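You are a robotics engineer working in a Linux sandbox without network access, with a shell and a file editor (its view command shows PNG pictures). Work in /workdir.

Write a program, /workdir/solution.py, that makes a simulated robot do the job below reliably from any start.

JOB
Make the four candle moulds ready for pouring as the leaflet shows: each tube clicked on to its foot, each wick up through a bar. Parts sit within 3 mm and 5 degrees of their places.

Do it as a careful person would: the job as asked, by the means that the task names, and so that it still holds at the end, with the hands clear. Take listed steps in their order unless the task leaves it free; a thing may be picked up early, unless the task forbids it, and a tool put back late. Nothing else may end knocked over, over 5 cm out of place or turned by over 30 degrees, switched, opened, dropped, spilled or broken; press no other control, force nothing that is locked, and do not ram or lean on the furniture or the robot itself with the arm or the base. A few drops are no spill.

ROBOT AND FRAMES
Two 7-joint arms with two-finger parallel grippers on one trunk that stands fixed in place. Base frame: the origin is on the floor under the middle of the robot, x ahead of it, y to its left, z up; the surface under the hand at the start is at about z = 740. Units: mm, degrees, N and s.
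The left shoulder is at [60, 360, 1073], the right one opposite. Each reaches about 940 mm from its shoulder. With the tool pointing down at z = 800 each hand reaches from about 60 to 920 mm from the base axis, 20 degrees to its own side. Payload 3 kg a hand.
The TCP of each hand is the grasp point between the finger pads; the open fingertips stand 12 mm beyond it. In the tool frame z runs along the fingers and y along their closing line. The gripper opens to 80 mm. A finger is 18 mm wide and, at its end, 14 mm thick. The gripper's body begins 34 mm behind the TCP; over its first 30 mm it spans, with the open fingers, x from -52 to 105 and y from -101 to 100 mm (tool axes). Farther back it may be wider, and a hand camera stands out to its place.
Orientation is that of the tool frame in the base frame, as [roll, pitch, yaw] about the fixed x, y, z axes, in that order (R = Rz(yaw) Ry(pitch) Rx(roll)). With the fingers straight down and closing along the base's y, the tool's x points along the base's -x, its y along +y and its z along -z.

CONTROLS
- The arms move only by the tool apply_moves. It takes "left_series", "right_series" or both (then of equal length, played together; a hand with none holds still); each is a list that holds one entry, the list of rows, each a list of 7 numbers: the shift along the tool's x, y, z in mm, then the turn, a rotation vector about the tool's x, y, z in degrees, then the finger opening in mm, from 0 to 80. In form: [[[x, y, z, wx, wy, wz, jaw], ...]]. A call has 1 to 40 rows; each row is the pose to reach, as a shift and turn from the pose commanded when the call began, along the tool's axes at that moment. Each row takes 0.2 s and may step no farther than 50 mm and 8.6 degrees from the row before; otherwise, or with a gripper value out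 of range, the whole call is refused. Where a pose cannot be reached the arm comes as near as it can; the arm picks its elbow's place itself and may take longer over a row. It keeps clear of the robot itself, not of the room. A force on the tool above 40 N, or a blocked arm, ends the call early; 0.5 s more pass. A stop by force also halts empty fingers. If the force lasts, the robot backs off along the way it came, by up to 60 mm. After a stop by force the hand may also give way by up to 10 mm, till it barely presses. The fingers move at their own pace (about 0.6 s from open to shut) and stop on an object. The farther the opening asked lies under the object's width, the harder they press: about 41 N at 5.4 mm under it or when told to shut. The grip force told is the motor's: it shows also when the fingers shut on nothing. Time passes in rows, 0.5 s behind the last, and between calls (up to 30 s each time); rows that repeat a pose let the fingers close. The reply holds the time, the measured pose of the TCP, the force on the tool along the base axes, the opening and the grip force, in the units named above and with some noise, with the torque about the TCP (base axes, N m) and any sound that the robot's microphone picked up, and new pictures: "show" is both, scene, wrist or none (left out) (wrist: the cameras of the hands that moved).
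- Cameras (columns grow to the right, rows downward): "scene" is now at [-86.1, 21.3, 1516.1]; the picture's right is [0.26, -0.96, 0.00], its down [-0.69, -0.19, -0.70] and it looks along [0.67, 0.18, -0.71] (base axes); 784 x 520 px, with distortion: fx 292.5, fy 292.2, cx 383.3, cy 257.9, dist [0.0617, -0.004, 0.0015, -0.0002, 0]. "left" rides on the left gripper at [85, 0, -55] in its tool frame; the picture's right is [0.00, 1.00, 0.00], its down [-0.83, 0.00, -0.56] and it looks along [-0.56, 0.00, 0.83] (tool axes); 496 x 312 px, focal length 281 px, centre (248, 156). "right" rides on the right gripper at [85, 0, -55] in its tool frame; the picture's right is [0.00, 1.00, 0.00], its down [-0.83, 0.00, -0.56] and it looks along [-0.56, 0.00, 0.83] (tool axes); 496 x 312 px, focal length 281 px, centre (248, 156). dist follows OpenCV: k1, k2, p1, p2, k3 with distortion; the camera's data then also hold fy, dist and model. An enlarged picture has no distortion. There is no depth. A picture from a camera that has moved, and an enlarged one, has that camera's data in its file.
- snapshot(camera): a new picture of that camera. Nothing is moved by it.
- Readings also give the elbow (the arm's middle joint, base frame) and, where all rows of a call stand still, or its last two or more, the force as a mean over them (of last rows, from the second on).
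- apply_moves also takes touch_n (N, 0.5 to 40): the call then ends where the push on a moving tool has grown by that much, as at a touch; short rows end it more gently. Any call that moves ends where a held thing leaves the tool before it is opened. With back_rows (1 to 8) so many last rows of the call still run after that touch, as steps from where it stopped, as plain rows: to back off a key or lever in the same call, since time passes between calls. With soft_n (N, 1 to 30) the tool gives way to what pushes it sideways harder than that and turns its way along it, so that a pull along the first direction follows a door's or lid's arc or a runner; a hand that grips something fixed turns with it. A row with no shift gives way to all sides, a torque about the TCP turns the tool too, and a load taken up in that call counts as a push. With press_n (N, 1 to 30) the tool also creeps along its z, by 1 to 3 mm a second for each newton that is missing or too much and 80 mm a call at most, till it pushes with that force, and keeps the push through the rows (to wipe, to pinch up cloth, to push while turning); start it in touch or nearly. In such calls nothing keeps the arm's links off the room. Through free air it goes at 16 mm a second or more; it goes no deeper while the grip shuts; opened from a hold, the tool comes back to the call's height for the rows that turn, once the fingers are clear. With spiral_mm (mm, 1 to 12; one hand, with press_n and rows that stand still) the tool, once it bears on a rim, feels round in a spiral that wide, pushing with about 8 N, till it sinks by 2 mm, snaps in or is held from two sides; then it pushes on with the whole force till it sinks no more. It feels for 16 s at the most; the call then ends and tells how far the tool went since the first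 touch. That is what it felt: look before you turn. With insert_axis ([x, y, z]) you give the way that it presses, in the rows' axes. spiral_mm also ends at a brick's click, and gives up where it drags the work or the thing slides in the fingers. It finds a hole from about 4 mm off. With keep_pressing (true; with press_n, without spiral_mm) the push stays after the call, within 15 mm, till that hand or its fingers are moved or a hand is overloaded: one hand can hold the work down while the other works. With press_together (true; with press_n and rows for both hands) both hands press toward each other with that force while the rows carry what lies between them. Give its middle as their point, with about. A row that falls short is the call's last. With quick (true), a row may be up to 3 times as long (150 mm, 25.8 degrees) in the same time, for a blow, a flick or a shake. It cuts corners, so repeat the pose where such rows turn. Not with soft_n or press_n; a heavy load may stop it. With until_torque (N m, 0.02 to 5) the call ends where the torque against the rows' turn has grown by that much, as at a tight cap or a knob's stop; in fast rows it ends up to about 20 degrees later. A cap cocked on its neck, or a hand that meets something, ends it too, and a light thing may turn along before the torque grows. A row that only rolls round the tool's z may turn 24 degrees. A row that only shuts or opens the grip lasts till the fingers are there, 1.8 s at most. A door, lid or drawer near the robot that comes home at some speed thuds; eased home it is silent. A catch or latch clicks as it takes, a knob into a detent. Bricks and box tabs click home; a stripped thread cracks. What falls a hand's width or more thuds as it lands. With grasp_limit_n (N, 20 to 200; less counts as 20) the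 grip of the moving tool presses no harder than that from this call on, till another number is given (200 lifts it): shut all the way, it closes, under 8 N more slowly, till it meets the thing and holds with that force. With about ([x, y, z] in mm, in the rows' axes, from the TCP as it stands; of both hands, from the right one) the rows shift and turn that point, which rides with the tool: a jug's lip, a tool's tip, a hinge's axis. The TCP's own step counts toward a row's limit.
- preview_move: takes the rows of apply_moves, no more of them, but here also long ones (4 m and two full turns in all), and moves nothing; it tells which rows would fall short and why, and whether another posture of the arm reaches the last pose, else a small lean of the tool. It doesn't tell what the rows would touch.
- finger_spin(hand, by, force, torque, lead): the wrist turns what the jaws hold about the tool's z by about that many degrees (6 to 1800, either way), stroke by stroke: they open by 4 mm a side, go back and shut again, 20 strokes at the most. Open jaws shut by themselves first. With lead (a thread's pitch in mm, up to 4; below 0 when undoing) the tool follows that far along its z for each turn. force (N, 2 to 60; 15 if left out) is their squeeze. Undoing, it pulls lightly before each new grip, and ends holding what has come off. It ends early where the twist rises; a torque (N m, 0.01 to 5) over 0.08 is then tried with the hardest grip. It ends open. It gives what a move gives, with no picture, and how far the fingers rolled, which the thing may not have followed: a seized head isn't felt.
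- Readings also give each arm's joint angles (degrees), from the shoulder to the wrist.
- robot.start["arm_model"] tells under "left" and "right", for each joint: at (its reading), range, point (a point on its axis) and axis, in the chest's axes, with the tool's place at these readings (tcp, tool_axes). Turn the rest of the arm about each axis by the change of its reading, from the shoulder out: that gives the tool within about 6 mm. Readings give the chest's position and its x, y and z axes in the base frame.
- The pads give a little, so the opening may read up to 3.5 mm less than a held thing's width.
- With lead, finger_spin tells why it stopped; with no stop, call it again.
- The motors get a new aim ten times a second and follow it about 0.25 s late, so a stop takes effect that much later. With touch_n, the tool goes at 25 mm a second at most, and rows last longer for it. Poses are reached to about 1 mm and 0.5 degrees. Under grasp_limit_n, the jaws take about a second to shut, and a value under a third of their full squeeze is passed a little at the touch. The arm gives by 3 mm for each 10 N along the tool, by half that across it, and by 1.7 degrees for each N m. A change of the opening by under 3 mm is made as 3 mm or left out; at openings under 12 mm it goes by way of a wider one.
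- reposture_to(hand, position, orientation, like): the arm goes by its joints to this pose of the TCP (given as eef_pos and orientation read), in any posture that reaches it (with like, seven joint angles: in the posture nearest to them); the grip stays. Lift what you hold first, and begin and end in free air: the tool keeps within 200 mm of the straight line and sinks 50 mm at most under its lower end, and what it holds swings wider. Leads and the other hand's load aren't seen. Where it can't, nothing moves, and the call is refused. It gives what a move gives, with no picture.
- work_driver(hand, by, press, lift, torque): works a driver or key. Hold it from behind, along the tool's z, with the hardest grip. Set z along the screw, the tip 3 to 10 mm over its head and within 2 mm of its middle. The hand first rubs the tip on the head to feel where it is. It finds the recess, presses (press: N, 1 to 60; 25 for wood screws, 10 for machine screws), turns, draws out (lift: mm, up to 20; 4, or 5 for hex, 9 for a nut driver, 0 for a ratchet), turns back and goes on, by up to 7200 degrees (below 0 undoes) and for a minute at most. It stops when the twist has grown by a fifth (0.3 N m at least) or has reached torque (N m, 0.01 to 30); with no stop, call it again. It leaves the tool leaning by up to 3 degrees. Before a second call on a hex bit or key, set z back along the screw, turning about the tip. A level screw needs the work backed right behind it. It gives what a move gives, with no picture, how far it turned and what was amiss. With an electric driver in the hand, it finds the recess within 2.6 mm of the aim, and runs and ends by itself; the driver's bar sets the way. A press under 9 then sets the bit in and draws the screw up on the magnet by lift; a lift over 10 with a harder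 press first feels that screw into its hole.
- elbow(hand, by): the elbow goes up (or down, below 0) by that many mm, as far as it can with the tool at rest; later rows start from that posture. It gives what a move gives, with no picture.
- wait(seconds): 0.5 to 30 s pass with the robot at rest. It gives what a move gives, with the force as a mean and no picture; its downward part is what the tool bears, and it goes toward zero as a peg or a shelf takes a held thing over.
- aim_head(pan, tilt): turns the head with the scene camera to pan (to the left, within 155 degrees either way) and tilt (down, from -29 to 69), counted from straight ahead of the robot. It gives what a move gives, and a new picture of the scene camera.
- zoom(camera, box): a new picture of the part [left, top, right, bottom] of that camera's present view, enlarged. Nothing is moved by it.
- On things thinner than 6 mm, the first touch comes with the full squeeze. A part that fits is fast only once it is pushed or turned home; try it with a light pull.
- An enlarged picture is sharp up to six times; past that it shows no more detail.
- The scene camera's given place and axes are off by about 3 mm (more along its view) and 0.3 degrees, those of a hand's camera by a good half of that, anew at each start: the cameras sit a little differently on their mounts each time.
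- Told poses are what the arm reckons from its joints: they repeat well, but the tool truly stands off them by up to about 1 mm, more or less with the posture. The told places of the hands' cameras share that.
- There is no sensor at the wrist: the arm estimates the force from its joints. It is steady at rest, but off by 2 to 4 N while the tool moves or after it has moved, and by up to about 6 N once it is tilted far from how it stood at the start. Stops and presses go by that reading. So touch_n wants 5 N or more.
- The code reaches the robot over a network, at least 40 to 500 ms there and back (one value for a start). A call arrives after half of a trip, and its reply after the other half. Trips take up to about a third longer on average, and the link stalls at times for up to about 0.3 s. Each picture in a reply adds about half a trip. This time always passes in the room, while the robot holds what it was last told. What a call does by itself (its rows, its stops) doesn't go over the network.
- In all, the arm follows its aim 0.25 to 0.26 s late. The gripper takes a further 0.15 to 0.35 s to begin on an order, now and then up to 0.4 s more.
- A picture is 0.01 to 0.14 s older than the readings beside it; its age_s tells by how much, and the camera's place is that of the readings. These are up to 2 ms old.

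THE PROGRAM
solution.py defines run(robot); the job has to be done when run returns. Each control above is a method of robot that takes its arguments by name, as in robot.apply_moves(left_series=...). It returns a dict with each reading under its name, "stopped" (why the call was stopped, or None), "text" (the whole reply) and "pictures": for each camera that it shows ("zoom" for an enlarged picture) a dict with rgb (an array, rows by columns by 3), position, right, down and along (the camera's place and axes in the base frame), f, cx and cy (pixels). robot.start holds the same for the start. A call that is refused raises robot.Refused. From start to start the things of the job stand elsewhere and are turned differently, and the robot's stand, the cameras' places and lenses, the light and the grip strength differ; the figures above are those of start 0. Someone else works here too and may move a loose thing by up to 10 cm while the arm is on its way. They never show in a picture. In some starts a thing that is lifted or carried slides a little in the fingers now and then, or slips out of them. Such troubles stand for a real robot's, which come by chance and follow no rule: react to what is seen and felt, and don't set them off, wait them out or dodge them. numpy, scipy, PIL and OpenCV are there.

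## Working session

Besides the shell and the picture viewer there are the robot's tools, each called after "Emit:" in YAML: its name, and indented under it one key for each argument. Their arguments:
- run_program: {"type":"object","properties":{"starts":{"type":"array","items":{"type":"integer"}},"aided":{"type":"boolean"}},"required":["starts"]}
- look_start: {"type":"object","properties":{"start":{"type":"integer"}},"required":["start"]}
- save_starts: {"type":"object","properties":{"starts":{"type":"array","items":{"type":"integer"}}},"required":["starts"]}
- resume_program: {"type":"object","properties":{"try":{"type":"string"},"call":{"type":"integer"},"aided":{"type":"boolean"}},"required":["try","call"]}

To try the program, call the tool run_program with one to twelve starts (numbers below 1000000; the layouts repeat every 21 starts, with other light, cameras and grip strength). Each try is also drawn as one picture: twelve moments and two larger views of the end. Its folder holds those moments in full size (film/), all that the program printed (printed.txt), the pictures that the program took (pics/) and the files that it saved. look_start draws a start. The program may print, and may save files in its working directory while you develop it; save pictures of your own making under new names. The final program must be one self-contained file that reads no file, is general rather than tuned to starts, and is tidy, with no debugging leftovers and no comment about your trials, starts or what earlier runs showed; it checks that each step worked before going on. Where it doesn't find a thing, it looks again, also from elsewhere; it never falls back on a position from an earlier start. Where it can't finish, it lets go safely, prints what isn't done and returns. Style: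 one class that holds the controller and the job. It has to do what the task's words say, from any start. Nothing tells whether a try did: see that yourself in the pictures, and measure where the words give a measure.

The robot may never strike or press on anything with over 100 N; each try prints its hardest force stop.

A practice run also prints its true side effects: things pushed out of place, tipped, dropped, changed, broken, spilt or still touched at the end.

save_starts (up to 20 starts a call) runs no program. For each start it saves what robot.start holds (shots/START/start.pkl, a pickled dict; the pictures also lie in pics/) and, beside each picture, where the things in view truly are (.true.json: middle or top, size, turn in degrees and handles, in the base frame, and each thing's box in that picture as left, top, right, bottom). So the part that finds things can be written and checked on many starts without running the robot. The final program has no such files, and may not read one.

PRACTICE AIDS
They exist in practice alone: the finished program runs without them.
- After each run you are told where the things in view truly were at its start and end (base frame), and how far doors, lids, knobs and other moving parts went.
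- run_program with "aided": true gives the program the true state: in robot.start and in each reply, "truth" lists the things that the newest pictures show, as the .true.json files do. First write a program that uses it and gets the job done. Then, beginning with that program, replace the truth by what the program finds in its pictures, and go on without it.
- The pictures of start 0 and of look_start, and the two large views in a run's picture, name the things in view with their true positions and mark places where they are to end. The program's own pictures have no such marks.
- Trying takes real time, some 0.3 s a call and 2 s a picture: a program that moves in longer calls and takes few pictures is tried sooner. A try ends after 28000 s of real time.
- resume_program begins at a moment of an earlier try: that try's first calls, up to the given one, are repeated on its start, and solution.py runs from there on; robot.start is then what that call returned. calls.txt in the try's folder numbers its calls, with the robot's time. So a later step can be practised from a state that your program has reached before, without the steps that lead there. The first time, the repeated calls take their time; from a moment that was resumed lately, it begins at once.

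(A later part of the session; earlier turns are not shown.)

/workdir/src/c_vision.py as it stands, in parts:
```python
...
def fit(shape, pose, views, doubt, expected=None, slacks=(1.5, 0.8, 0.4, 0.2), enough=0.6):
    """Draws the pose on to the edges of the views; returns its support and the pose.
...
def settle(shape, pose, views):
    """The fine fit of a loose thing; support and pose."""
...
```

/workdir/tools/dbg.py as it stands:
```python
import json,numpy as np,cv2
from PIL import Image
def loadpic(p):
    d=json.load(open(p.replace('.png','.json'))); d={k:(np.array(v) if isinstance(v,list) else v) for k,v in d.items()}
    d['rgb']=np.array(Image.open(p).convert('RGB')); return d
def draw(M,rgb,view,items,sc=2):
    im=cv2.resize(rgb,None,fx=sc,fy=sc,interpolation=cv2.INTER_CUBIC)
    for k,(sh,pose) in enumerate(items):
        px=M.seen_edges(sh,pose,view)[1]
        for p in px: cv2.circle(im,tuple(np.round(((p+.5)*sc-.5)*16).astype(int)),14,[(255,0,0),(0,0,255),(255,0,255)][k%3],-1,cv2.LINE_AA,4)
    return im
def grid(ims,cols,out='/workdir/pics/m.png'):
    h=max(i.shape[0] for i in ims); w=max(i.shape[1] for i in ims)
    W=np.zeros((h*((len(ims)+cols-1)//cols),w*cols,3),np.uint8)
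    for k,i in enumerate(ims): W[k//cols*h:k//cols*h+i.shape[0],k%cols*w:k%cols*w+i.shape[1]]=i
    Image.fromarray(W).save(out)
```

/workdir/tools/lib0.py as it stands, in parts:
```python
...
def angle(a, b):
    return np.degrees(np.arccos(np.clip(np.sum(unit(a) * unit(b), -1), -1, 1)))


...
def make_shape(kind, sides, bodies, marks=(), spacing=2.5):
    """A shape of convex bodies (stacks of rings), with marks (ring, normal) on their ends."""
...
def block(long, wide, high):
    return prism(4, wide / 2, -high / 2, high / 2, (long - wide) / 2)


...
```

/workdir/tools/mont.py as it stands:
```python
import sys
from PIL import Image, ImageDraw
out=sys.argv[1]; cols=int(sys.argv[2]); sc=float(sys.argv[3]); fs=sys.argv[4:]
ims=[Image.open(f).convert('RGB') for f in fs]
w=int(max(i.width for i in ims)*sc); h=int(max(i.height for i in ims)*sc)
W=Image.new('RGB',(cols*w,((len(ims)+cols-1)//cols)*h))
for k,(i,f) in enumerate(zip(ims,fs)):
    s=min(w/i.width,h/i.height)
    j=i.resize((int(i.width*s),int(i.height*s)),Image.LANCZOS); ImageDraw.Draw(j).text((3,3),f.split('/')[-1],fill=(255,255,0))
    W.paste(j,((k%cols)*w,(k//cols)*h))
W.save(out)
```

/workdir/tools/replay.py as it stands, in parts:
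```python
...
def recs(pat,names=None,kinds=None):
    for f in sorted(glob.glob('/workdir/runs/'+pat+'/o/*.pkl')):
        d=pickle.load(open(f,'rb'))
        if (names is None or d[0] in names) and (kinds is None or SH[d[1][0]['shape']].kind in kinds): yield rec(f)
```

```bash
cd /workdir && sed -n 330,640p src/e_job.py; cat tools/build.sh tools/lg tools/sec
```

```text
            return cheapest(self.arms, shape.grips, first, second)

        here, move = holds(thing.pose), Record(cost=np.inf)
        there = holds(self.base.pose @ seat.pose, False) if seat else here
        if np.isinf(best(here, here).cost + best(there, there).cost):
            return None
        if seat:
            move = best(here, there)
            move.seat = seat
        for poses in chain(self.stops(thing, shape.rests), self.stops(thing, shape.odd_rests[:1])):
            if move.cost < EASY:
                break
            for between in map(holds, poses):
                relay = best(here, between)
                relay.cost += min(best(between, there).cost, 30) + 2.5 if seat else 0
                move = min(move, relay, key=lambda option: option.cost)
            if np.isfinite(move.cost):
                break
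        return move if np.isfinite(move.cost) else None

    def obstacle(self, thing, seat):
        """The loose part that is most in the way of moving this one."""
        others = [other for other in self.loose() if other is not thing]
        move = self.plan(thing, seat, others)
        if not (move and others):
            raise RuntimeError("no grip reaches it")
        tools = [shift(way) @ tool for tool in (move.pick, move.place)
                 for way in ways_out(tool, tool is move.pick)]
        hand = Record(**{**vars(move.arm), "opening": move.grip.wide})
        return min(others, key=lambda other: gaps_along(
            hand, tools, self.room(*self.known(other))).sum())

    def shut_in(self):
        """The loose tubes and bars that no hand would reach once the moulds stand beside them."""
        found = []
        for thing in self.loose():
            earlier = self.seats[:[seat.shape is thing.shape for seat in self.seats].index(True)]
            if thing.shape.kind in ("tube", "bar") and apart(thing.pose, self.base.pose)[0] < 300:
                now, later = self.room(*self.loose()), self.room(*self.loose())
                later.points = np.vstack([now.points] + [
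                    carry(self.base.pose @ seat.pose, seat.shape.cloud) for seat in earlier])
                before, after = (
                    min(best_holds(arm, thing.shape, thing.shape.grips, thing.pose, room)[0].min()
                        for arm in self.arms) for room in (now, later))
                if after > before + 3:
                    found.append(thing)
        return found

    # ------------------------------------------------------------------------ handling

    def approach(self, thing, seat):
        """Looks at a thing from ever closer until two pictures agree; returns the move for it."""
        shape, first = thing.shape, None
        for _ in range(9):
            move, expected = self.plan(thing, seat), thing.pose
            if not (move or seat):
                raise RuntimeError("no grip reaches a part that is in the way")
            if not move:
                first = self.bring(self.obstacle(thing, seat), None)
                continue
            arm = move.arm
            arm.opening = move.grip.wide
            self.travel(arm, move.pick @ shift(0, 0, -45 if first else -95))
            view = self.close_up(arm, carry(expected, shape.corners), 8 if first else 22)
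            self.focus(view, thing)
            if first:
                pose = settle(shape, expected, [first, view])[1]
                if support(shape, pose, [view]) > SEEN:
                    move.goal = move.place @ inv(move.pick) @ expected
                    thing.pose, move.pick = pose, pose @ inv(expected) @ move.pick
                    if max(apart(pose, expected)) < 4:
                        return move
                    continue
            score, thing.pose = identify(shape, expected, view, self.table)
            first = view if score > SEEN and not first else None
            if score <= SEEN:
                self.forget(thing)
                self.take_stock(self.view_from_above(expected[:3, 3]), [thing])
                if thing.pose is None:
                    break
        self.forget(thing)
        self.mistaken.append((shape, expected[:3, 3]))
        raise RuntimeError("it is not where it was seen")

    def take_hold(self, arm, thing, hold, tool):
        """Moves the open fingers round a thing, shuts them and lifts it a little."""
        above = self.tool(arm)
        self.line(arm, tool, step=4, touch_n=12)
        if apart(self.tool(arm), tool)[0] > 3.5:
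            self.line(arm, above)
            raise RuntimeError("something is in the way of the fingers")
        self.set_fingers(arm, 0)
        if not hold.least < self.gap(arm) < hold.most:
            self.set_fingers(arm, max(hold.wide, min(self.gap(arm) + 6, 80)))
            self.line(arm, above)
            raise RuntimeError("the fingers did not close on it")
        arm.load, arm.grip, arm.held = thing, hold, inv(self.tool(arm)) @ thing.pose
        arm.held[1, 3] = 0
        self.go(arm, shift(6 * Z) @ self.tool(arm), step=3)

    def release(self, arm):
        """Opens the fingers a little and lifts them off the thing."""
        thing, arm.load = arm.load, None
        thing.pose = self.tool(arm) @ arm.held
        self.set_fingers(arm, arm.grip.ajar)
        self.go(arm, shift(60 * Z) @ self.tool(arm), step=12)

    def sight(self, arm, points):
        """Measures how the part sits in the fingers, in a picture that also shows the points."""
        thing, tool = arm.load, self.tool(arm)
        view = self.close_up(arm, np.vstack([carry(tool @ arm.held, thing.shape.corners), points]), 12)
        score, held = in_hand(thing.shape, arm.held, tool, self.focus(view, thing))
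        if score < SEEN:
            raise RuntimeError("it does not sit in the fingers as it should")
        arm.held, thing.pose = held, tool @ held
        return view

    def lower(self, arm, goal, force):
        """Lowers the held thing till it bears with that force; returns its height over the goal."""
        tool = goal @ inv(arm.held)
        deepest = shift(-Z * (2 + 0.7 * force)) @ tool  # the arm gives by that much
        if not self.line(arm, tool, deepest, step=1.5, touch_n=force):
            self.play(arm, [self.tool(arm)] * 2, origin=deepest)
        return (self.tool(arm) @ arm.held - goal)[2, 3]

    def follow_base(self, view):
        """Corrects the base's pose by what a close view shows of it and of the parts in it."""
        parts = [(part.shape, part.seated) for part in self.known()
                 if part.seat and part.shape.kind in ("foot", "tube")]
        group = Record(kind="group", sides=4, members=[(BASE, np.eye(4))] + parts)
        view.covers = view.fingers + [(thing.shape, thing.pose) for thing in self.known()
                                      if thing.shape.radius < 100
                                      and (thing.shape.kind == "bar" or not thing.seat)]
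        upright = shift(Z * (self.table + 12 - self.base.pose[2, 3])) @ self.base.pose
        score, pose = track(group, upright, view, 6, (1.5, 1.5, 0.5, 0.01, 0.01, 0.1))
        if score > SEEN:
            self.note(self.base, level(BASE, pose))
        return score > SEEN

    def line_up(self, arm, seat, local):
        """Brings the held part, by sight, exactly over the pose `local` of the base's frame."""
        def tool_at(height):
            return shift(height * Z) @ self.base.pose @ local @ inv(arm.held)

        self.travel(arm, tool_at(seat.entry + 20))
        outline = carry(self.base.pose @ local, seat.shape.corners)
        for look in range(4):
            before = tool_at(0)
            seen = self.follow_base(self.sight(arm, outline[outline[:, 2] < outline[:, 2].min() + 12]))
            if look and not seen:
                raise RuntimeError("its seat is not where it was")
            if gaps_along(arm, [tool_at(0)], self.room(arm.load))[0] <= 0:
                raise RuntimeError("it has slid too far in the fingers")
            for _ in range(4):
                if max(apart(self.tool(arm), tool_at(seat.lead + 7))) > 0.3:
                    self.go(arm, tool_at(seat.lead + 7), step=15)
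            if look and max(apart(before, tool_at(0))) < 2:
                return

    def put_in(self, arm, seat, goal):
        """Puts the held part into its seat and makes sure that it sits there."""
        thing, local = arm.load, inv(self.base.pose) @ goal
        for _ in range(3):
            self.line_up(arm, seat, local)
            above, self.clicked = self.tool(arm), False
            if self.lower(arm, self.base.pose @ local, TOUCH) < seat.play:
                for force in PUSHES if thing.shape.kind == "tube" else ():
                    if not self.clicked:
                        self.lower(arm, self.tool(arm) @ arm.held, force)
                if self.clicked or thing.shape.kind != "tube":
                    break
            self.go(arm, above, step=4)
        else:
            raise RuntimeError("it does not go home")
        for again in (True, True, False):
            tool = self.tool(arm)
            self.release(arm)
            distance, twist = self.inspect(arm, thing, local)
            if not (again and thing.shape.kind == "bar" and (distance > 1.2 or twist > 2.5)):
                break
            self.take_hold(arm, thing, arm.grip, tool)
            self.go(arm, shift(5 * Z) @ self.base.pose @ local @ inv(arm.held))
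            self.lower(arm, self.base.pose @ local, TOUCH)
        if distance > 2.9 or twist > 4.5:
            raise RuntimeError("it sits askew")
        thing.seat = seat
        self.note(thing, self.base.pose @ local)

    def inspect(self, arm, thing, local):
        """Looks at a part just let go; returns by how many mm and degrees it is off its place."""
        shape = thing.shape
        if shape.kind == "tube":
            return 0, 0  # it can't have clicked anywhere else
        view = self.close_up(arm, carry(thing.pose, shape.corners), 14)
        self.follow_base(view)
        goal = self.base.pose @ local
        score, pose = track(shape, goal, self.focus(view, thing), 5, (3, 3, 0.1, 0.3, 0.3, 4))
        free, tilted = fit(shape, pose, [view], (4, 4, 4, 8, 8, 8), enough=0.05)
        thing.pose = tilted if free > score + 0.15 else pose
        if max(score, free) < SEEN:
            raise RuntimeError("it is not to be seen in its place")
        if shape.kind == "bar":
            wick = min((part for part in self.known() if part.shape.kind == "wick"),
                       key=lambda part: apart(part.pose, goal))
            if track(wick.shape, wick.pose, self.focus(view, wick), 3, (2,) * 3 + (0.1,) * 3)[0] < 0.2:
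                raise RuntimeError("the wick does not show above it")
        return apart(thing.pose, goal)

    def set_down(self, arm, goal):
        """Puts the held thing on the table."""
        self.travel(arm, shift(25 * Z) @ goal @ inv(arm.held))
        try:
            self.sight(arm, carry(goal, arm.load.shape.corners))
            self.go(arm, shift(8 * Z) @ goal @ inv(arm.held))
        except RuntimeError:
            if not arm.load:
                raise
        self.lower(arm, goal, TOUCH)
        self.release(arm)

    def put_away(self, arm):
        """Sets the held thing down on a clear spot, in whichever way the grip allows."""
        thing = arm.load
        shape, room = thing.shape, self.room(thing)
        hold = Record(**{**vars(arm.grip), "tool": inv(arm.held)})
        for poses in chain(self.stops(thing, shape.rests), self.stops(thing, shape.odd_rests)):
            costs, tools = min((best_holds(arm, shape, [hold], pose, room, False) for pose in poses),
                               key=lambda option: option[0][0])
            if np.isfinite(costs[0]):
                return self.set_down(arm, tools[0] @ arm.held)
        raise RuntimeError("there is no place to set it down")

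    # ------------------------------------------------------------------------ the job

    def part_in(self, seat):
        return next((thing for thing in self.things if thing.seat is seat), None)

    def open_seats(self):
        """The empty seats under which the mould is complete, in the leaflet's order."""
        return [seat for seat in self.seats
                if not self.part_in(seat) and all(map(self.part_in, seat.below))]

    def bring(self, thing, seat):
        """Takes a thing to its seat, by way of the table where need be; without one, aside."""
        for _ in range(4):
            move = self.approach(thing, seat)
            self.go(move.arm, move.pick @ shift(0, 0, -32))
            self.take_hold(move.arm, thing, move.grip, move.pick)
            if move.seat:
                return self.put_in(move.arm, seat, move.goal)
            self.set_down(move.arm, move.goal)
            if not seat:
                return None
        raise RuntimeError("no grip takes it to its place")

    def fill(self, seat):
        if seat is self.seats[len(MOULDS)] and seat.tries < 3:
            for thing in self.shut_in():
                self.bring(thing, None)
        self.search(lambda: self.base.pose is not None and self.loose(seat.shape))
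        if self.base.pose is None or not self.loose(seat.shape):
            raise RuntimeError("it or the base is nowhere to be seen")
        thing = min(self.loose(seat.shape),
                    key=lambda part: (part.tries, apart(part.pose, self.base.pose @ seat.pose)))
        thing.tries += 1
        self.bring(thing, seat)

    def recover(self):
        """Empties the hands and looks at how things stand where the work broke off."""
        for arm in self.arms:
            place = self.tool(arm)[:3, 3]
            if arm.load:
                self.put_away(arm)
            if length(place - PARKED[arm.name][:3, 3]) > 50:
                self.take_stock(self.view_from_above(place), self.things)

    def finish(self):
        """Lets go of everything, clears the hands and tells what isn't done."""
        for arm in self.arms:
            if arm.load and not self.attempt("letting go", self.put_away, arm) and arm.load:
                below = shift(Z * (self.table - self.tool(arm)[2, 3])) @ self.tool(arm) @ arm.held
                if self.attempt("letting go", self.lower, arm, below, TOUCH):
                    self.attempt("letting go", self.release, arm)
            self.attempt("clearing the hands", self.park, [arm])
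        missing = [seat.name for seat in self.seats if not self.part_in(seat)]
        print("Not done: " + ", ".join(missing) if missing else "All four moulds are ready.")

    def attempt(self, name, step, *arguments):
        """Runs a step and tells whether it worked."""
        try:
            step(*arguments)
        except (RuntimeError, self.robot.Refused) as trouble:
            print(f"{name}: {trouble}")
            return False
        return True

    def run(self):
        if any(self.attempt("first look", self.first_survey) for _ in range(3)):
            while seats := [seat for seat in self.open_seats() if seat.tries < MAX_TRIES]:
                seats[0].tries += 1
                if not self.attempt(seats[0].name, self.fill, seats[0]):
                    self.attempt("recovering", self.recover)
                if any(arm.load for arm in self.arms):
                    break
        self.finish()


def run(robot):
    MouldAssembler(robot).run()
cd /workdir
cat src/a_head.py src/b_parts.py src/c_vision.py src/d_plan.py > tools/lib0.py
[ -f src/e_job.py ] && cat src/e_job.py >> tools/lib0.py
if [ -f src/e_job.py ]; then
 if [ "$1" = final ]; then cp tools/lib0.py solution.py; else cat tools/lib0.py src/z_dev.py > solution.py; fi
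fi
python -m py_compile solution.py
#!/bin/bash
# lg START [grep args]: newest log of that start
d=$(ls -d /workdir/runs/*_start$1* | tail -1); shift
sed 's/  */ /g; s/\[ /[/g; s/ \]/]/g; s/\. / /g; s/\.\]/]/g; s/-0 /0 /g; s/-0\]/0]/g; s/,//g; s/stopped in row [0-9]* ([a-z ]*): the force on the tool changed by as much as was asked[^[]*/TOUCH /; s/TRUE err/E/; s/{.touch_n.: /T/' $d/log.txt
#!/bin/bash
# sec START 'pattern' [nth]: one section of the log
/workdir/tools/lg $1 | awk -v p="$2" -v n="${3:-1}" '/^==/{on=($0~p && ++k==n)} on' | sed 's/tilt/t/g; s/ yaw/ y/g' | cut -c1-${W:-170}
```

```bash
cd /workdir && ls src && bash tools/build.sh && df -h /workdir | tail -1 && du -sh runs
```

```text
a_head.py
b_parts.py
c_vision.py
d_plan.py
e_job.py
z_dev.py
/dev/vda        252G  2.3G   79G   3% /
873M	runs
```

Emit:
run_program:
  starts: [9,0,5,7]
  aided: true

```text
start 9: the program ran to its end; ended at 691 s after 477 calls; force stops 0; side effects: none; picture: runs/015_start9/film.png
truly, at the start (base frame, mm): mould base middle [715.0, 130.0, 752.0], turned -90.0 degrees; slim mould foot middle [688.0, 446.0, 761.0], turned -162.0 degrees; tabbed wick middle [617.0, 517.0, 806.0], turned -78.0 degrees; wick bar middle [584.0, 72.0, 745.0], turned 127.0 degrees; square mould foot middle [610.0, 312.0, 761.0], turned -33.0 degrees; tabbed wick middle [629.0, 462.0, 806.0], turned -78.0 degrees; wick bar middle [494.0, 8.0, 745.0], turned 100.0 degrees; hexagon mould foot middle [775.0, 348.0, 761.0], turned 3.0 degrees; tabbed wick middle [640.0, 407.0, 806.0], turned -78.0 degrees; wick bar middle [678.0, -261.0, 753.0], turned 108.0 degrees; wide mould foot middle [504.0, 550.0, 753.0], turned -7.0 degrees; tabbed wick middle [652.0, 352.0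, 806.0], turned -78.0 degrees; wick bar middle [461.0, -219.0, 745.0], turned 124.0 degrees; slim mould tube middle [839.0, -222.0, 796.0], turned 120.0 degrees; square mould tube middle [804.0, -125.0, 789.0], turned -78.0 degrees; hexagon mould tube middle [715.0, -144.0, 784.0], turned -78.0 degrees
truly, at the end (base frame, mm): mould base middle [715.0, 130.0, 752.0], turned -90.0 degrees; slim mould foot middle [719.0, 254.0, 769.0], turned 156.0 degrees; tabbed wick middle [719.0, 254.0, 833.0], turned -112.0 degrees; wick bar middle [721.0, 5.0, 841.0], turned 90.0 degrees; square mould foot middle [720.0, 174.0, 769.0], turned 180.0 degrees; tabbed wick middle [720.0, 174.0, 833.0], turned -105.0 degrees; wick bar middle [721.0, 91.0, 851.0], turned 90.0 degrees; hexagon mould foot middle [720.0, 91.0, 769.0], turned -30.0 degrees; tabbed wick middle [720.0, 91.0, 833.0], turned -135.0 degrees; wick bar middle [678.0, -261.0, 753.0], turned 108.0 degrees; wide mould foot middle [721.0, 7.0, 769.0], turned -62.0 degrees; tabbed wick middle [721.0, 6.0, 833.0], turned -86.0 degrees; wick bar middle [461.0, -219.0, 745.0], turned 124.0 degrees; slim mould tube middle [719.0, 254.0, 822.0], turned 163.0 degrees; square mould tube middle [720.0, 174.0, 815.0], turned -90.0 degrees; hexagon mould tube middle [720.0, 91.0, 810.0], turned 90.0 degrees

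start 0: the program ran to its end; ended at 704 s after 484 calls; force stops 0; side effects: none; picture: runs/015_start0/film.png
truly, at the start (base frame, mm): mould base middle [765.0, 80.0, 752.0], turned -90.0 degrees; slim mould foot middle [765.0, 448.0, 761.0], turned -78.0 degrees; tabbed wick middle [667.0, 467.0, 806.0], turned -78.0 degrees; wick bar middle [857.0, -376.0, 750.0], turned -94.0 degrees; square mould foot middle [948.0, 341.0, 758.0], turned -122.0 degrees; tabbed wick middle [679.0, 412.0, 806.0], turned -78.0 degrees; wick bar middle [608.0, -148.0, 753.0], turned -153.0 degrees; hexagon mould foot middle [852.0, 371.0, 761.0], turned 10.0 degrees; tabbed wick middle [690.0, 357.0, 806.0], turned -78.0 degrees; wick bar middle [612.0, 15.0, 745.0], turned 111.0 degrees; wide mould foot middle [840.0, 555.0, 760.0], turned -12.0 degrees; tabbed wick middle [702.0, 302.0, 806.0], turned -78.0 degrees; wick bar middle [782.0, -423.0, 745.0], turned -27.0 degrees; slim mould tube middle [917.0, -277.0, 796.0], turned -1.0 degrees; square mould tube middle [819.0, -123.0, 789.0], turned 122.0 degrees; hexagon mould tube middle [766.0, -194.0, 784.0], turned -78.0 degrees
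truly, at the end (base frame, mm): mould base middle [765.0, 80.0, 752.0], turned -90.0 degrees; slim mould foot middle [769.0, 203.0, 769.0], turned 45.0 degrees; tabbed wick middle [667.0, 467.0, 806.0], turned -78.0 degrees; wick bar middle [770.0, 201.0, 875.0], turned -91.0 degrees; square mould foot middle [948.0, 341.0, 758.0], turned -122.0 degrees; tabbed wick middle [769.0, 202.0, 833.0], turned -73.0 degrees; wick bar middle [769.0, 38.0, 851.0], turned 90.0 degrees; hexagon mould foot middle [770.0, 41.0, 769.0], turned -30.0 degrees; tabbed wick middle [769.0, 39.0, 833.0], turned -118.0 degrees; wick bar middle [769.0, -44.0, 841.0], turned 90.0 degrees; wide mould foot middle [770.0, -43.0, 769.0], turned -104.0 degrees; tabbed wick middle [769.0, -43.0, 833.0], turned -134.0 degrees; wick bar middle [782.0, -423.0, 745.0], turned -27.0 degrees; slim mould tube middle [769.0, 203.0, 822.0], turned 145.0 degrees; square mould tube middle [819.0, -123.0, 789.0], turned 122.0 degrees; hexagon mould tube middle [770.0, 41.0, 810.0], turned 150.0 degrees

start 5: the program ran to its end; ended at 854 s after 573 calls; force stops 0; side effects: none; picture: runs/015_start5/film.png
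truly, at the start (base frame, mm): mould base middle [765.0, 130.0, 752.0], turned -90.0 degrees; slim mould foot middle [774.0, 507.0, 761.0], turned -80.0 degrees; tabbed wick middle [677.0, 530.0, 806.0], turned -80.0 degrees; wick bar middle [863.0, 158.0, 745.0], turned -113.0 degrees; square mould foot middle [654.0, 212.0, 753.0], turned -120.0 degrees; tabbed wick middle [686.0, 474.0, 806.0], turned -80.0 degrees; wick bar middle [652.0, -296.0, 753.0], turned 173.0 degrees; hexagon mould foot middle [787.0, 352.0, 761.0], turned -79.0 degrees; tabbed wick middle [696.0, 419.0, 806.0], turned -80.0 degrees; wick bar middle [733.0, -64.0, 751.0], turned 19.0 degrees; wide mould foot middle [832.0, 575.0, 761.0], turned 59.0 degrees; tabbed wick middle [705.0, 364.0, 806.0], turned -80.0 degrees; wick bar middle [755.0, -342.0, 750.0], turned 60.0 degrees; slim mould tube middle [549.0, -2.0, 788.0], turned -133.0 degrees; square mould tube middle [854.0, -125.0, 789.0], turned -78.0 degrees; hexagon mould tube middle [753.0, -129.0, 784.0], turned 92.0 degrees
truly, at the end (base frame, mm): mould base middle [765.0, 130.0, 752.0], turned -90.0 degrees; slim mould foot middle [771.0, 253.0, 769.0], turned -114.0 degrees; tabbed wick middle [770.0, 254.0, 833.0], turned -115.0 degrees; wick bar middle [770.0, 92.0, 851.0], turned 90.0 degrees; square mould foot middle [770.0, 173.0, 769.0], turned -180.0 degrees; tabbed wick middle [770.0, 173.0, 833.0], turned -136.0 degrees; wick bar middle [771.0, 8.0, 841.0], turned -90.0 degrees; hexagon mould foot middle [770.0, 91.0, 769.0], turned -90.0 degrees; tabbed wick middle [769.0, 92.0, 833.0], turned -136.0 degrees; wick bar middle [733.0, -64.0, 751.0], turned 19.0 degrees; wide mould foot middle [771.0, 8.0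, 769.0], turned 24.0 degrees; tabbed wick middle [771.0, 8.0, 833.0], turned -119.0 degrees; wick bar middle [770.0, 174.0, 861.0], turned 90.0 degrees; slim mould tube middle [771.0, 253.0, 822.0], turned -114.0 degrees; square mould tube middle [770.0, 173.0, 815.0], turned -90.0 degrees; hexagon mould tube middle [770.0, 91.0, 810.0], turned 150.0 degrees

start 7: the program ran to its end; ended at 1047 s after 610 calls; force stops 0; side effects: none; picture: runs/015_start7/film.png
truly, at the start (base frame, mm): mould base middle [765.0, 130.0, 752.0], turned -90.0 degrees; slim mould foot middle [802.0, 519.0, 761.0], turned -87.0 degrees; tabbed wick middle [667.0, 517.0, 806.0], turned -78.0 degrees; wick bar middle [585.0, 254.0, 745.0], turned -144.0 degrees; square mould foot middle [914.0, 429.0, 761.0], turned 111.0 degrees; tabbed wick middle [679.0, 462.0, 806.0], turned -78.0 degrees; wick bar middle [622.0, 119.0, 745.0], turned 44.0 degrees; hexagon mould foot middle [795.0, 389.0, 761.0], turned -91.0 degrees; tabbed wick middle [690.0, 407.0, 806.0], turned -78.0 degrees; wick bar middle [648.0, -27.0, 745.0], turned -100.0 degrees; wide mould foot middle [891.0, 596.0, 760.0], turned -23.0 degrees; tabbed wick middle [702.0, 352.0, 806.0], turned -78.0 degrees; wick bar middle [665.0, -320.0, 753.0], turned 142.0 degrees; slim mould tube middle [949.0, -330.0, 758.0], turned -147.0 degrees; square mould tube middle [823.0, -82.0, 789.0], turned -35.0 degrees; hexagon mould tube middle [745.0, -110.0, 784.0], turned -100.0 degrees
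truly, at the end (base frame, mm): mould base middle [765.0, 130.0, 752.0], turned -90.0 degrees; slim mould foot middle [770.0, 254.0, 769.0], turned -131.0 degrees; tabbed wick middle [770.0, 254.0, 833.0], turned -103.0 degrees; wick bar middle [770.0, 90.0, 861.0], turned 90.0 degrees; square mould foot middle [770.0, 173.0, 769.0], turned -180.0 degrees; tabbed wick middle [770.0, 173.0, 833.0], turned -90.0 degrees; wick bar middle [771.0, 90.0, 851.0], turned -90.0 degrees; hexagon mould foot middle [771.0, 91.0, 769.0], turned -150.0 degrees; tabbed wick middle [770.0, 90.0, 833.0], turned -105.0 degrees; wick bar middle [770.0, 8.0, 841.0], turned -90.0 degrees; wide mould foot middle [771.0, 7.0, 769.0], turned -15.0 degrees; tabbed wick middle [770.0, 8.0, 833.0], turned -140.0 degrees; wick bar middle [665.0, -320.0, 753.0], turned 142.0 degrees; slim mould tube middle [770.0, 254.0, 822.0], turned -24.0 degrees; square mould tube middle [770.0, 173.0, 815.0], turned -90.0 degrees; hexagon mould tube middle [771.0, 91.0, 810.0], turned -150.0 degrees
```

```bash
cd /workdir; for s in 9 0 5 7; do echo "#### $s"; tools/lg $s | grep -E '!!!|END|Not done|All four|Trace|inspect' | cut -c1-150 | tr '\n' ';' | sed 's/; inspect/ |/g'; echo; done
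```

```text
#### 9
 inspect 0.4 mm 0.0 deg | 0.2 mm 0.2 deg | 0.3 mm 0.1 deg | 0.4 mm 0.1 deg | 0.5 mm 0.1 deg | 0.2 mm 0.1 deg | 0.3 mm 0.1 deg | 0.3 mm 0.1 deg | 0.0 mm 0.0 deg;!!! c259 tube of the hexagon mould: the right arm has no clear way | 0.0 mm 0.0 deg | 0.0 mm 0.0 deg | 0.0 mm 0.0 deg | 3.7 mm 1.4 deg | 2.5 mm 1.4 deg | 2.3 mm 1.3 deg;!!! c436 bar of the hexagon mould: it has slid too far in the fingers;!!! c459 recovering: there is no place to set it down;!!! c459 letting go: there is no place to set it down;Not done: bar of the hexagon mould bar of the square mould bar of the slim mould;END t691 calls 465 cpu 60;
#### 0
 inspect 0.7 mm 0.1 deg | 0.9 mm 0.1 deg;!!! c74 foot of the square mould: no grip reaches it;!!! c81 foot of the square mould: no grip reaches it;!!! c86 foot of the square mould: no grip reaches it;!!! c91 foot of the square mould: no grip reaches it;!!! c96 foot of the square mould: no grip reaches it;!!! c101 foot of the square mould: no grip reaches it | 0.4 mm 0.1 deg | 0.5 mm 0.1 deg | 0.6 mm 0.1 deg | 0.5 mm 0.1 deg | 0.0 mm 0.0 deg | 0.0 mm 0.0 deg | 0.0 mm 0.0 deg | 1.4 mm 0.2 deg | 0.7 mm 0.3 deg | 3.6 mm 1.4 deg | 2.6 mm 1.3 deg | 2.8 mm 1.2 deg | 3.1 mm 1.8 deg | 3.4 mm 2.0 deg | 2.8 mm 2.1 deg;Not done: foot of the square mould wick of the square mould tube of the square mould bar of the square mould;END t704 calls 484 cpu 64;
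#### 5
 inspect 0.3 mm 0.1 deg | 0.4 mm 0.2 deg | 0.7 mm 0.1 deg | 0.4 mm 0.1 deg | 0.4 mm 0.1 deg | 0.8 mm 0.2 deg | 1.5 mm 0.2 deg | 0.5 mm 0.2 deg | 0.0 mm 0.0 deg;!!! c277 tube of the hexagon mould: the right arm did not arrive (stopped in row 5 (right hand): the held thing left the tool; the commanded pose is n;!!! c292 recovering: it slipped out of the fingers | 0.0 mm 0.0 deg | 0.0 mm 0.0 deg | 0.0 mm 0.0 deg;!!! c412 bar of the wide mould: no grip reaches it | 2.0 mm 0.3 deg | 0.7 mm 0.4 deg | 0.7 mm 0.6 deg;!!! c483 bar of the square mould: it slipped out of the fingers;!!! c503 bar of the square mould: no grip reaches it | 1.0 mm 0.1 deg;!!! c536 bar of the slim mould: no grip reaches it;!!! c542 bar of the slim mould: no grip reaches it;!!! c547 bar of the slim mould: no grip reaches it;!!! c552 bar of the slim mould: no grip reaches it;!!! c557 bar of the slim mould: no grip reaches it;!!! c562 bar of the slim mould: no grip reaches it;Not done: bar of the slim mould;END t854 calls 569 cpu 80;
#### 7
!!! c21 foot of the wide mould: it slipped out of the fingers | 0.5 mm 0.0 deg | 0.5 mm 0.2 deg | 0.6 mm 0.1 deg | 0.2 mm 0.0 deg | 0.6 mm 0.1 deg | 0.7 mm 0.1 deg | 1.0 mm 0.0 deg | 0.9 mm 0.0 deg | 0.0 mm 0.0 deg | 0.0 mm 0.0 deg | 0.0 mm 0.0 deg;!!! c395 tube of the slim mould: it slipped out of the fingers;!!! c443 tube of the slim mould: it slipped out of the fingers;!!! c455 recovering: the right arm has no clear way | 0.0 mm 0.0 deg | 2.8 mm 1.0 deg | 2.9 mm 0.8 deg | 2.9 mm 0.9 deg | 3.6 mm 1.2 deg | 2.6 mm 1.4 deg | 2.9 mm 1.2 deg;!!! c538 bar of the hexagon mould: it sits askew;!!! c589 bar of the hexagon mould: it has slid too far in the fingers;!!! c605 recovering: there is no place to set it down;!!! c605 letting go: there is no place to set it down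;Not done: bar of the hexagon mould bar of the square mould bar of the slim mould;END t1047 calls 610 cpu 100;
```

```bash
cd /workdir && W=200 tools/sec 9 'bar of the wide'; W=200 tools/sec 9 'bar of the hex'
```

```text
== bar of the wide mould t579 call 393 cpu53
 plan left cost1.6 direct w18 pick [568 94 754 -12 8 -39] place [720 35 849 -10 3 -72] 1.1s
 identify bar 0.80 [584.1 72.3 744] t0.0 y-53.0 d[0.4 0.6 -1.3] r[2 -0.1 1.1] E[0.1 0.3 -1] y127 t0 #108
 plan left cost1.5 direct w18 pick [568 94 754 -10 5 -34] place [720 35 849 -10 3 -72] 1.2s
 settle bar 0.75 [584.2 72.1 744.1] t0.0 y-52.9 d[0 -0.2 -0.1] r[0 0 0] E[0.2 0.1 -0.9] y127 t0 #109
 c400 l 10 T12} at [567.6 93.9 753.4] d[0 -0.2 -0.4] r[0.3 0.1 -0.1] F [0.4 -2.2 2.5] gap 29.5 
 c401 l 2 at [567.6 93.9 753.4] d[0 0 0] r[0 0 0] F [0.4 -2.2 2.3] gap 17.2 
 in_hand bar 0.91 [720.2 7.3 912.7] t0.1 y-90.5 d[0 0.2 -0.8] r[0 -0.1 0.3] E[0.2 0.3 -0.3] y89 t0 #110
 track group 0.76 [715.3 131.3 751] t0.0 y-90.1 d[0.2 0.5 -0.2] r[0 0 0] E[0.3 1.3 -1] y-90 t0 #111
 in_hand bar 0.94 [720 9 898.5] t0.2 y-90.6 d[0.2 -0.2 -0.1] r[0 -0.2 0.1] E[0 0 -0.5] y89 t0 #112
 track group 0.74 [715.1 131.5 751.1] t0.0 y-90.1 d[-0.3 0.2 -0.2] r[0 0 0] E[0.1 1.5 -0.9] y-90 t0 #113
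 c417 l 46 T7} at [720.4 35.8 849] d[0.6 0.3 7.7] r[-0.2 -0.1 -0.2] F [0.4 -2.7 3.4] gap 17.2 part z840.5 TOUCH 
 height 0.9
 c418 l 2 at [719.3 35.7 848.9] d[-1.1 -0.1 -0.1] r[0.5 0.1 0] F [-0.6 -2.3 2.5] gap 24.1 
 track group 0.66 [715.5 131.5 751.4] t0.0 y-90.0 d[0.5 0 0.1] r[0 0 0] E[0.5 1.5 -0.6] y-90 t0 #114
 track bar 0.67 [719.7 8.8 839.9] t0.2 y-90.2 d[-0.7 0.2 0] r[0.2 0 -0.2] E[0.7 0.8 -1.1] y90 t0 #115
 fit bar 0.93 [719.7 11.2 842.3] t1.4 y-90.2 d[0 2.4 2.4] r[1.3 0 0] E[0.7 3.2 1.3] y90 t0 #116
 track wick 0.88 [719.8 7.5 832.4] t0.1 y-15.0 d[-0.6 -1.1 0] r[0 -0.1 0] E[-0.2 -0.5 -0.6] y-86 t1 #117
 inspect 3.7 mm 1.4 deg
 c421 l 16 T12} at [720.4 36.1 849.1] d[0 0.3 0.1] r[0 0 -0.1] F [0.6 -2.5 3.5] gap 24.1 
 c422 l 2 at [720.4 36.1 849] d[0 0 -0.1] r[0 0 0] F [0.7 -2.5 3.6] gap 17.2 
 c425 l 9 T7} at [721.1 33.8 848.8] d[0.7 0.2 9.8] r[-0.1 0.1 -0.1] F [-1.1 -1.6 -0.4] gap 17.2 part z842.8 TOUCH 
 height 2.9
 c426 l 2 at [719.9 33.7 848.6] d[-1.2 -0.1 -0.2] r[0 0 0] F [-1.2 -1.9 -1.4] gap 24.1 
 track group 0.64 [715.7 131.2 751.5] t0.0 y-90.1 d[0.2 -0.3 0.2] r[0 0 0] E[0.7 1.2 -0.5] y-90 t0 #118
 track bar 0.66 [720.3 6 840] t0.1 y-89.9 d[-0.3 -2.2 0] r[0.1 0 0.1] E[0.3 0 -1] y90 t0 #119
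 fit bar 0.93 [720.3 8.5 842.4] t1.4 y-89.8 d[0 2.5 2.4] r[1.2 0.1 0.1] E[0.3 2.5 1.4] y90 t0 #120
 track wick 0.88 [720.1 6.9 832.5] t0.1 y-15.1 d[-0.5 -1.3 0] r[0 -0.1 0] E[0.1 0.9 -0.5] y-86 t1 #121
 inspect 2.5 mm 1.4 deg
 c429 l 16 T12} at [721 34.2 849.3] d[-0.1 0.4 0.5] r[0 0 0] F [-1.0 -3.5 2.2] gap 24.1 
 c430 l 2 at [721 34.2 849.1] d[0 0 -0.2] r[0 0 0] F [-1.0 -3.5 2.3] gap 17.2 
 c433 l 10 T7} at [720.9 33.8 849] d[0.2 -0.3 9.8] r[0.1 0.3 -0.2] F [-0.6 -2.8 1.6] gap 17.2 part z842.9 TOUCH 
 height 2.9
 c434 l 2 at [720.9 33.8 848.9] d[0 0 -0.1] r[0 0 0] F [-0.6 -2.9 1.0] gap 24.1 
 track group 0.60 [715.9 130.8 751.5] t0.0 y-90.1 d[0.2 -0.4 0.3] r[0 0 0] E[0.9 0.8 -0.5] y-90 t0 #122
 track bar 0.70 [720.9 4.9 840.1] t0.2 y-90.3 d[0.1 -2.9 0] r[0.2 0 -0.3] E[-0.1 -0.1 -0.9] y90 t0 #123
 fit bar 0.94 [720.9 7.4 842.3] t1.3 y-90.3 d[0 2.4 2.2] r[1.1 -0.1 0.1] E[-0.1 2.4 1.3] y90 t0 #124
 track wick 0.92 [720.8 6.1 832.5] t0.0 y-15.1 d[0.1 -1.7 0] r[0 0 0] E[-0.2 0.1 -0.5] y-86 t2 #125
 inspect 2.3 mm 1.3 deg
== bar of the hexagon mould t644 call 436 cpu56
 plan left cost1.1 direct w18 pick [494 7 755 21 -4 -26] place [721 91 860 20 -4 -56] 0.8s
 identify bar 0.82 [494.3 9.3 744.8] t5.3 y-80.0 d[0.1 1.3 -0.2] r[2.8 3.2 -1] E[0.3 1.3 -0.2] y100 t0 #126
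 plan left cost0.9 direct w18 pick [490 36 759 -6 5 -54] place [721 119 860 -10 3 -79] 0.8s
 settle bar 0.77 [494.3 9.9 745.1] t0.0 y-79.7 d[0.1 0.6 -2.4] r[-4 -3.6 0.1] E[0.3 1.9 0.1] y100 t0 #127
 plan left cost1.0 direct w18 pick [495 9 755 20 -4 -27] place [721 91 860 20 -4 -56] 0.9s
 settle bar 0.67 [494.4 9.5 744.3] t0.0 y-79.9 d[0.1 -0.4 -0.8] r[0 0 -0.1] E[0.4 1.5 -0.7] y100 t0 #128
 c448 l 10 T12} at [494.4 8.7 754.5] d[-0.2 0.2 -0.1] r[-0.4 0.2 -0.2] F [-1.1 -1.7 3.4] gap 30.4 
 c449 l 2 at [494.4 8.7 754.4] d[0 0 -0.1] r[0 0 0] F [-2.7 -1.4 2.1] gap 17.3 
 in_hand bar 0.83 [720 91.9 913] t0.9 y-90.3 d[-0.1 0.4 -0.7] r[0 -0.4 0.1] E[0 0.9 1] y90 t1 #129
 track group 0.80 [715.5 131 751.4] t0.0 y-90.1 d[-0.3 0.2 0.1] r[0 0 0] E[0.5 1 -0.6] y-90 t0 #130
 in_hand bar 0.84 [720.5 92.3 899.6] t0.6 y-90.2 d[0.4 -0.5 -0.2] r[0 -0.4 -0.1] E[-0.5 1.3 1.6] y90 t0 #131
 track group 0.79 [715.2 131 751.4] t0.0 y-90.1 d[-0.3 0 0.1] r[0 0 0] E[0.2 1 -0.6] y-90 t0 #132
!!! c436 bar of the hexagon mould: it has slid too far in the fingers
 at c459 None []
!!! c459 recovering: there is no place to set it down
 at c459 None []
!!! c459 letting go: there is no place to set it down
 at c459 None []
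 c460 l 119 T7} at [720.8 90.8 861.5] d[0.2 -0.7 129.2] r[-0.1 0 0] F [-2.5 -2.8 2.9] gap 17.3 part z852.4 TOUCH 
 height 122.3
 c461 l 2 at [720.8 90.8 861.4] d[0 0 -0.1] r[0.1 0 0] F [-2.4 -3.1 2.4] gap 24.2 
Not done: bar of the hexagon mould bar of the square mould bar of the slim mould
END t691 calls 465 cpu 60
```

```bash
cd /workdir && cat tools/replay.py | head -60; python tools/mont.py pics/m.png 2 0.9 runs/015_start9/o/{112,115,116,113}.jpg
```

```text
import os; os.environ['OMP_NUM_THREADS']='1'
import sys; sys.path.insert(0,'/workdir/tools')
import pickle,glob,time
import lib0 as M
from lib0 import *
from dbg import draw,grid
np.set_printoptions(precision=2,suppress=True,linewidth=200)
def shapes(): return [BASE,LEAFLET,BOARD,BOARD]+sorted((s.shape for s in M.make_seats()),key=lambda s:s.kind!='tube')+[FINGER]
SH=shapes()
def unpack(a):
    if isinstance(a,list): return [unpack(x) for x in a]
    if isinstance(a,dict) and 'members' in a: return Record(kind='group',sides=4,members=[(SH[i],p) for i,p in a['members']])
    if isinstance(a,dict) and 'shape' in a: return SH[a['shape']]
    if isinstance(a,dict) and 'view' in a:
        c=a['camera']; rgb=cv2.imdecode(a['rgb'],1)
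        v=M.make_view(dict(rgb=rgb,position=c[:3,3],right=c[:3,0],down=c[:3,1],along=c[:3,2],f=a['f'],cx=a['centre'][0],cy=a['centre'][1]),covers=[(SH[i],p) for i,p in a['covers']]); v.rgb=rgb
        return v
    return a
def rec(f):
    d=pickle.load(open(f,'rb')); a=unpack(d[1])
    v=[x for x in a[2:] if isinstance(x,(Record,list))][0]
    return Record(name=d[0],args=a,k=d[2],res=d[3],truth=d[4] if len(d)>4 else [],shape=a[0],sid=d[1][0]['shape'],views=v if isinstance(v,list) else [v],file=f,id=f.split('/')[-3][:3]+f.split('start')[1].replace('/o/','#').replace('.pkl','').join('s '))
def recs(pat,names=None,kinds=None):
    for f in sorted(glob.glob('/workdir/runs/'+pat+'/o/*.pkl')):
        d=pickle.load(open(f,'rb'))
        if (names is None or d[0] in names) and (kinds is None or SH[d[1][0]['shape']].kind in kinds): yield rec(f)
```

View /workdir/pics/m.png

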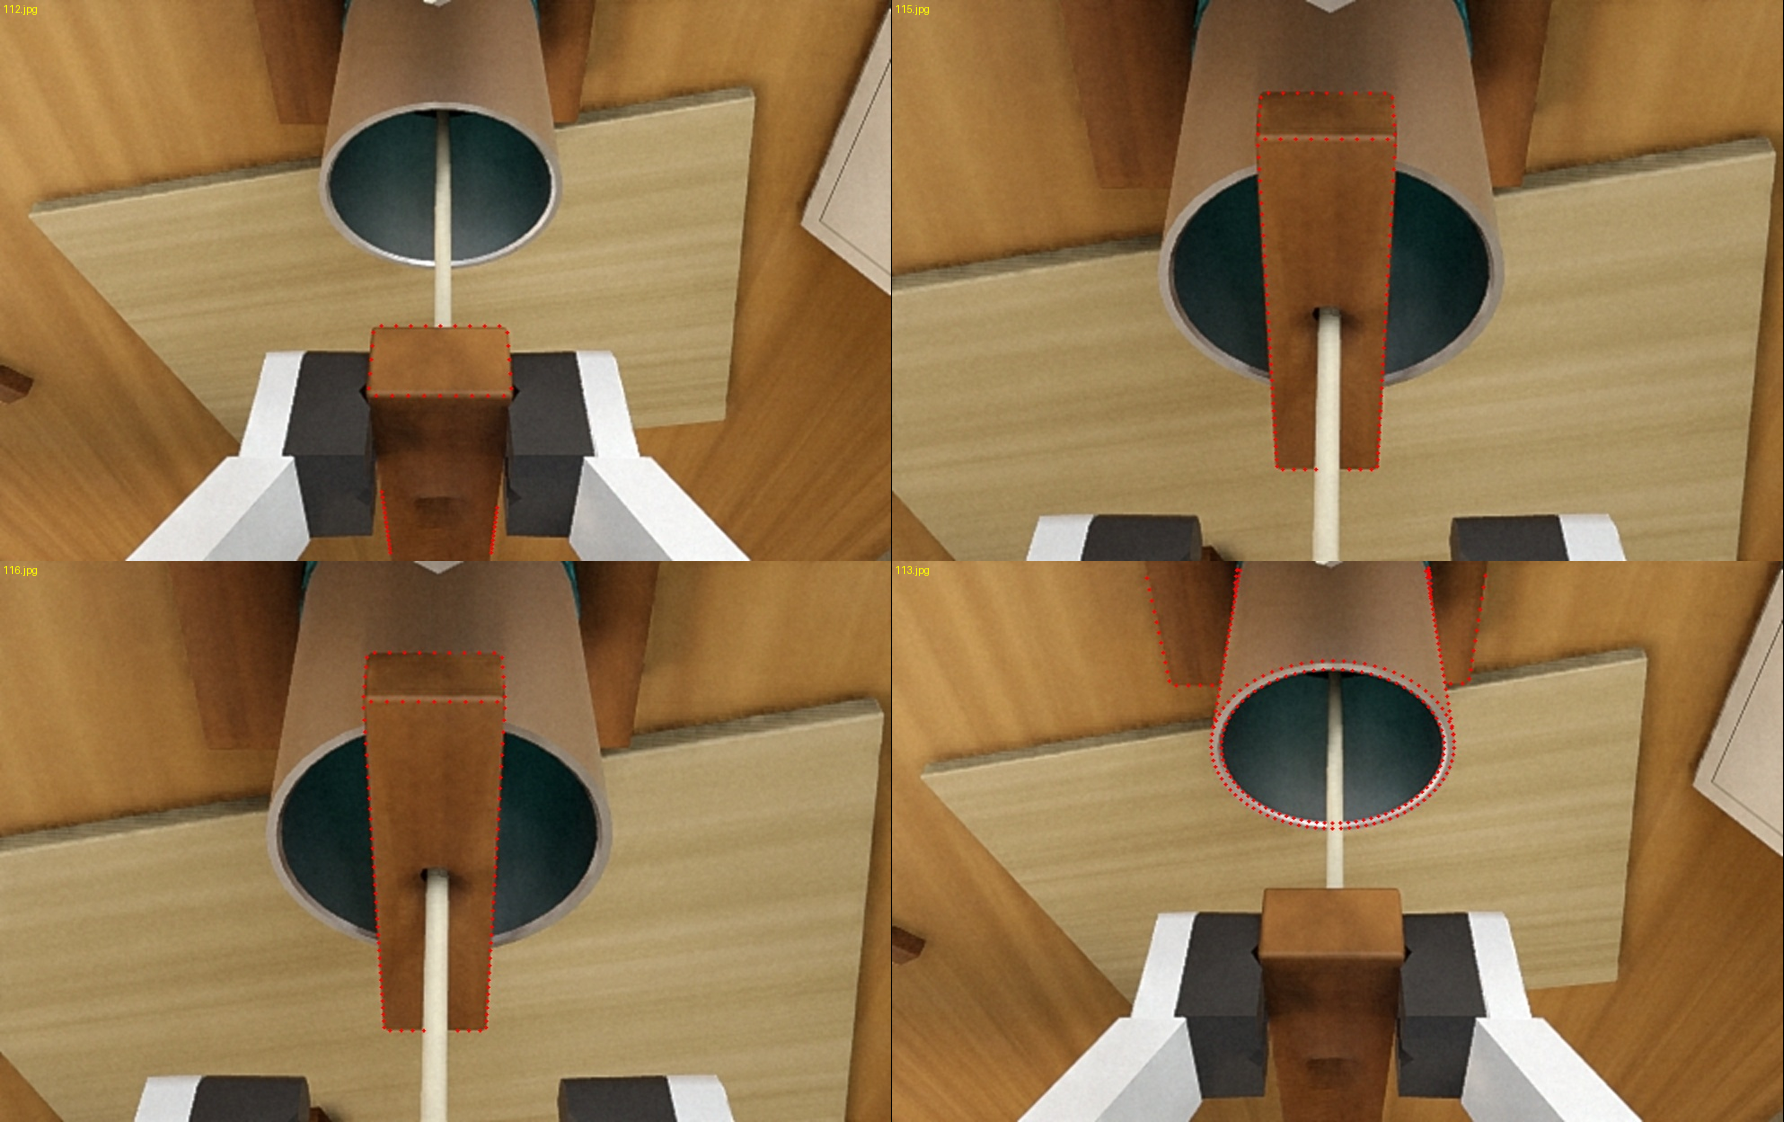

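```bash
cd /workdir && cat > tools/bardim.py <<'E'
from replay import *
R=[r for r in recs('01[45]*',('settle',),('bar',))]
H=[r for r in recs('01[45]*',('in_hand',),('bar',))][::3]
T=[r for r in recs('015*',('track',),('bar',))][::2]
print(len(R),len(H),len(T))
def ev(L,W,Hh):
    sh=make_shape('bar',4,[block(L,W,Hh)],spacing=2)
    s=[settle(sh,r.res[1],r.views) for r in R]
    h=[]
    for r in H:
        tool=r.args[2]; v=r.views[0]
        sc,p=fit(sh,tool@r.args[1],[v],(3,3,3,2,2,2),enough=.15); h.append((sc,(p[:3,3]-(tool@r.args[1])[:3,3])@v.camera[:3,2]))
    t=[]
    for r in T:
        v=r.views[0]; sc,p=fit(sh,r.res[1],[v],(4,4,4,8,8,8),enough=.05); t.append((sc,p[2,3]-r.res[1][2,3],angle(p[:3,2]*np.sign(p[2,2]),Z)))
    print(L,W,Hh,'settle %.3f'%np.mean([x[0] for x in s]),'inhand',np.median(h,0),'seated',np.median(t,0))
for d in [(73.5,17.5,9.9),(73.5,17.8,9.9),(74,17.8,9.9),(74,18,10),(73.8,17.8,9.6),(73.5,17.8,9.5),(73,17.8,9.7),(74.5,17.8,9.7),(73.7,17.9,9.8)]: ev(*d)
E
cd tools && python bardim.py
```

```text
28 12 11
73.5 17.5 9.9 settle 0.700 inhand [ 0.87 -1.37] seated [0.9  2.4  1.23]
73.5 17.8 9.9 settle 0.690 inhand [ 0.88 -0.34] seated [0.88 1.08 0.75]
74 17.8 9.9 settle 0.670 inhand [ 0.87 -0.21] seated [0.89 0.95 0.97]
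74 18 10 settle 0.656 inhand [0.87 0.61] seated [ 0.88 -0.04  0.63]
73.8 17.8 9.6 settle 0.680 inhand [ 0.84 -0.5 ] seated [0.86 1.29 0.89]
73.5 17.8 9.5 settle 0.686 inhand [ 0.83 -0.75] seated [0.83 0.95 0.39]
73 17.8 9.7 settle 0.688 inhand [ 0.86 -0.56] seated [0.84 1.38 0.56]
74.5 17.8 9.7 settle 0.658 inhand [ 0.86 -0.29] seated [0.88 1.06 1.26]
73.7 17.9 9.8 settle 0.678 inhand [ 0.85 -0.02] seated [0.87 0.67 0.71]
```

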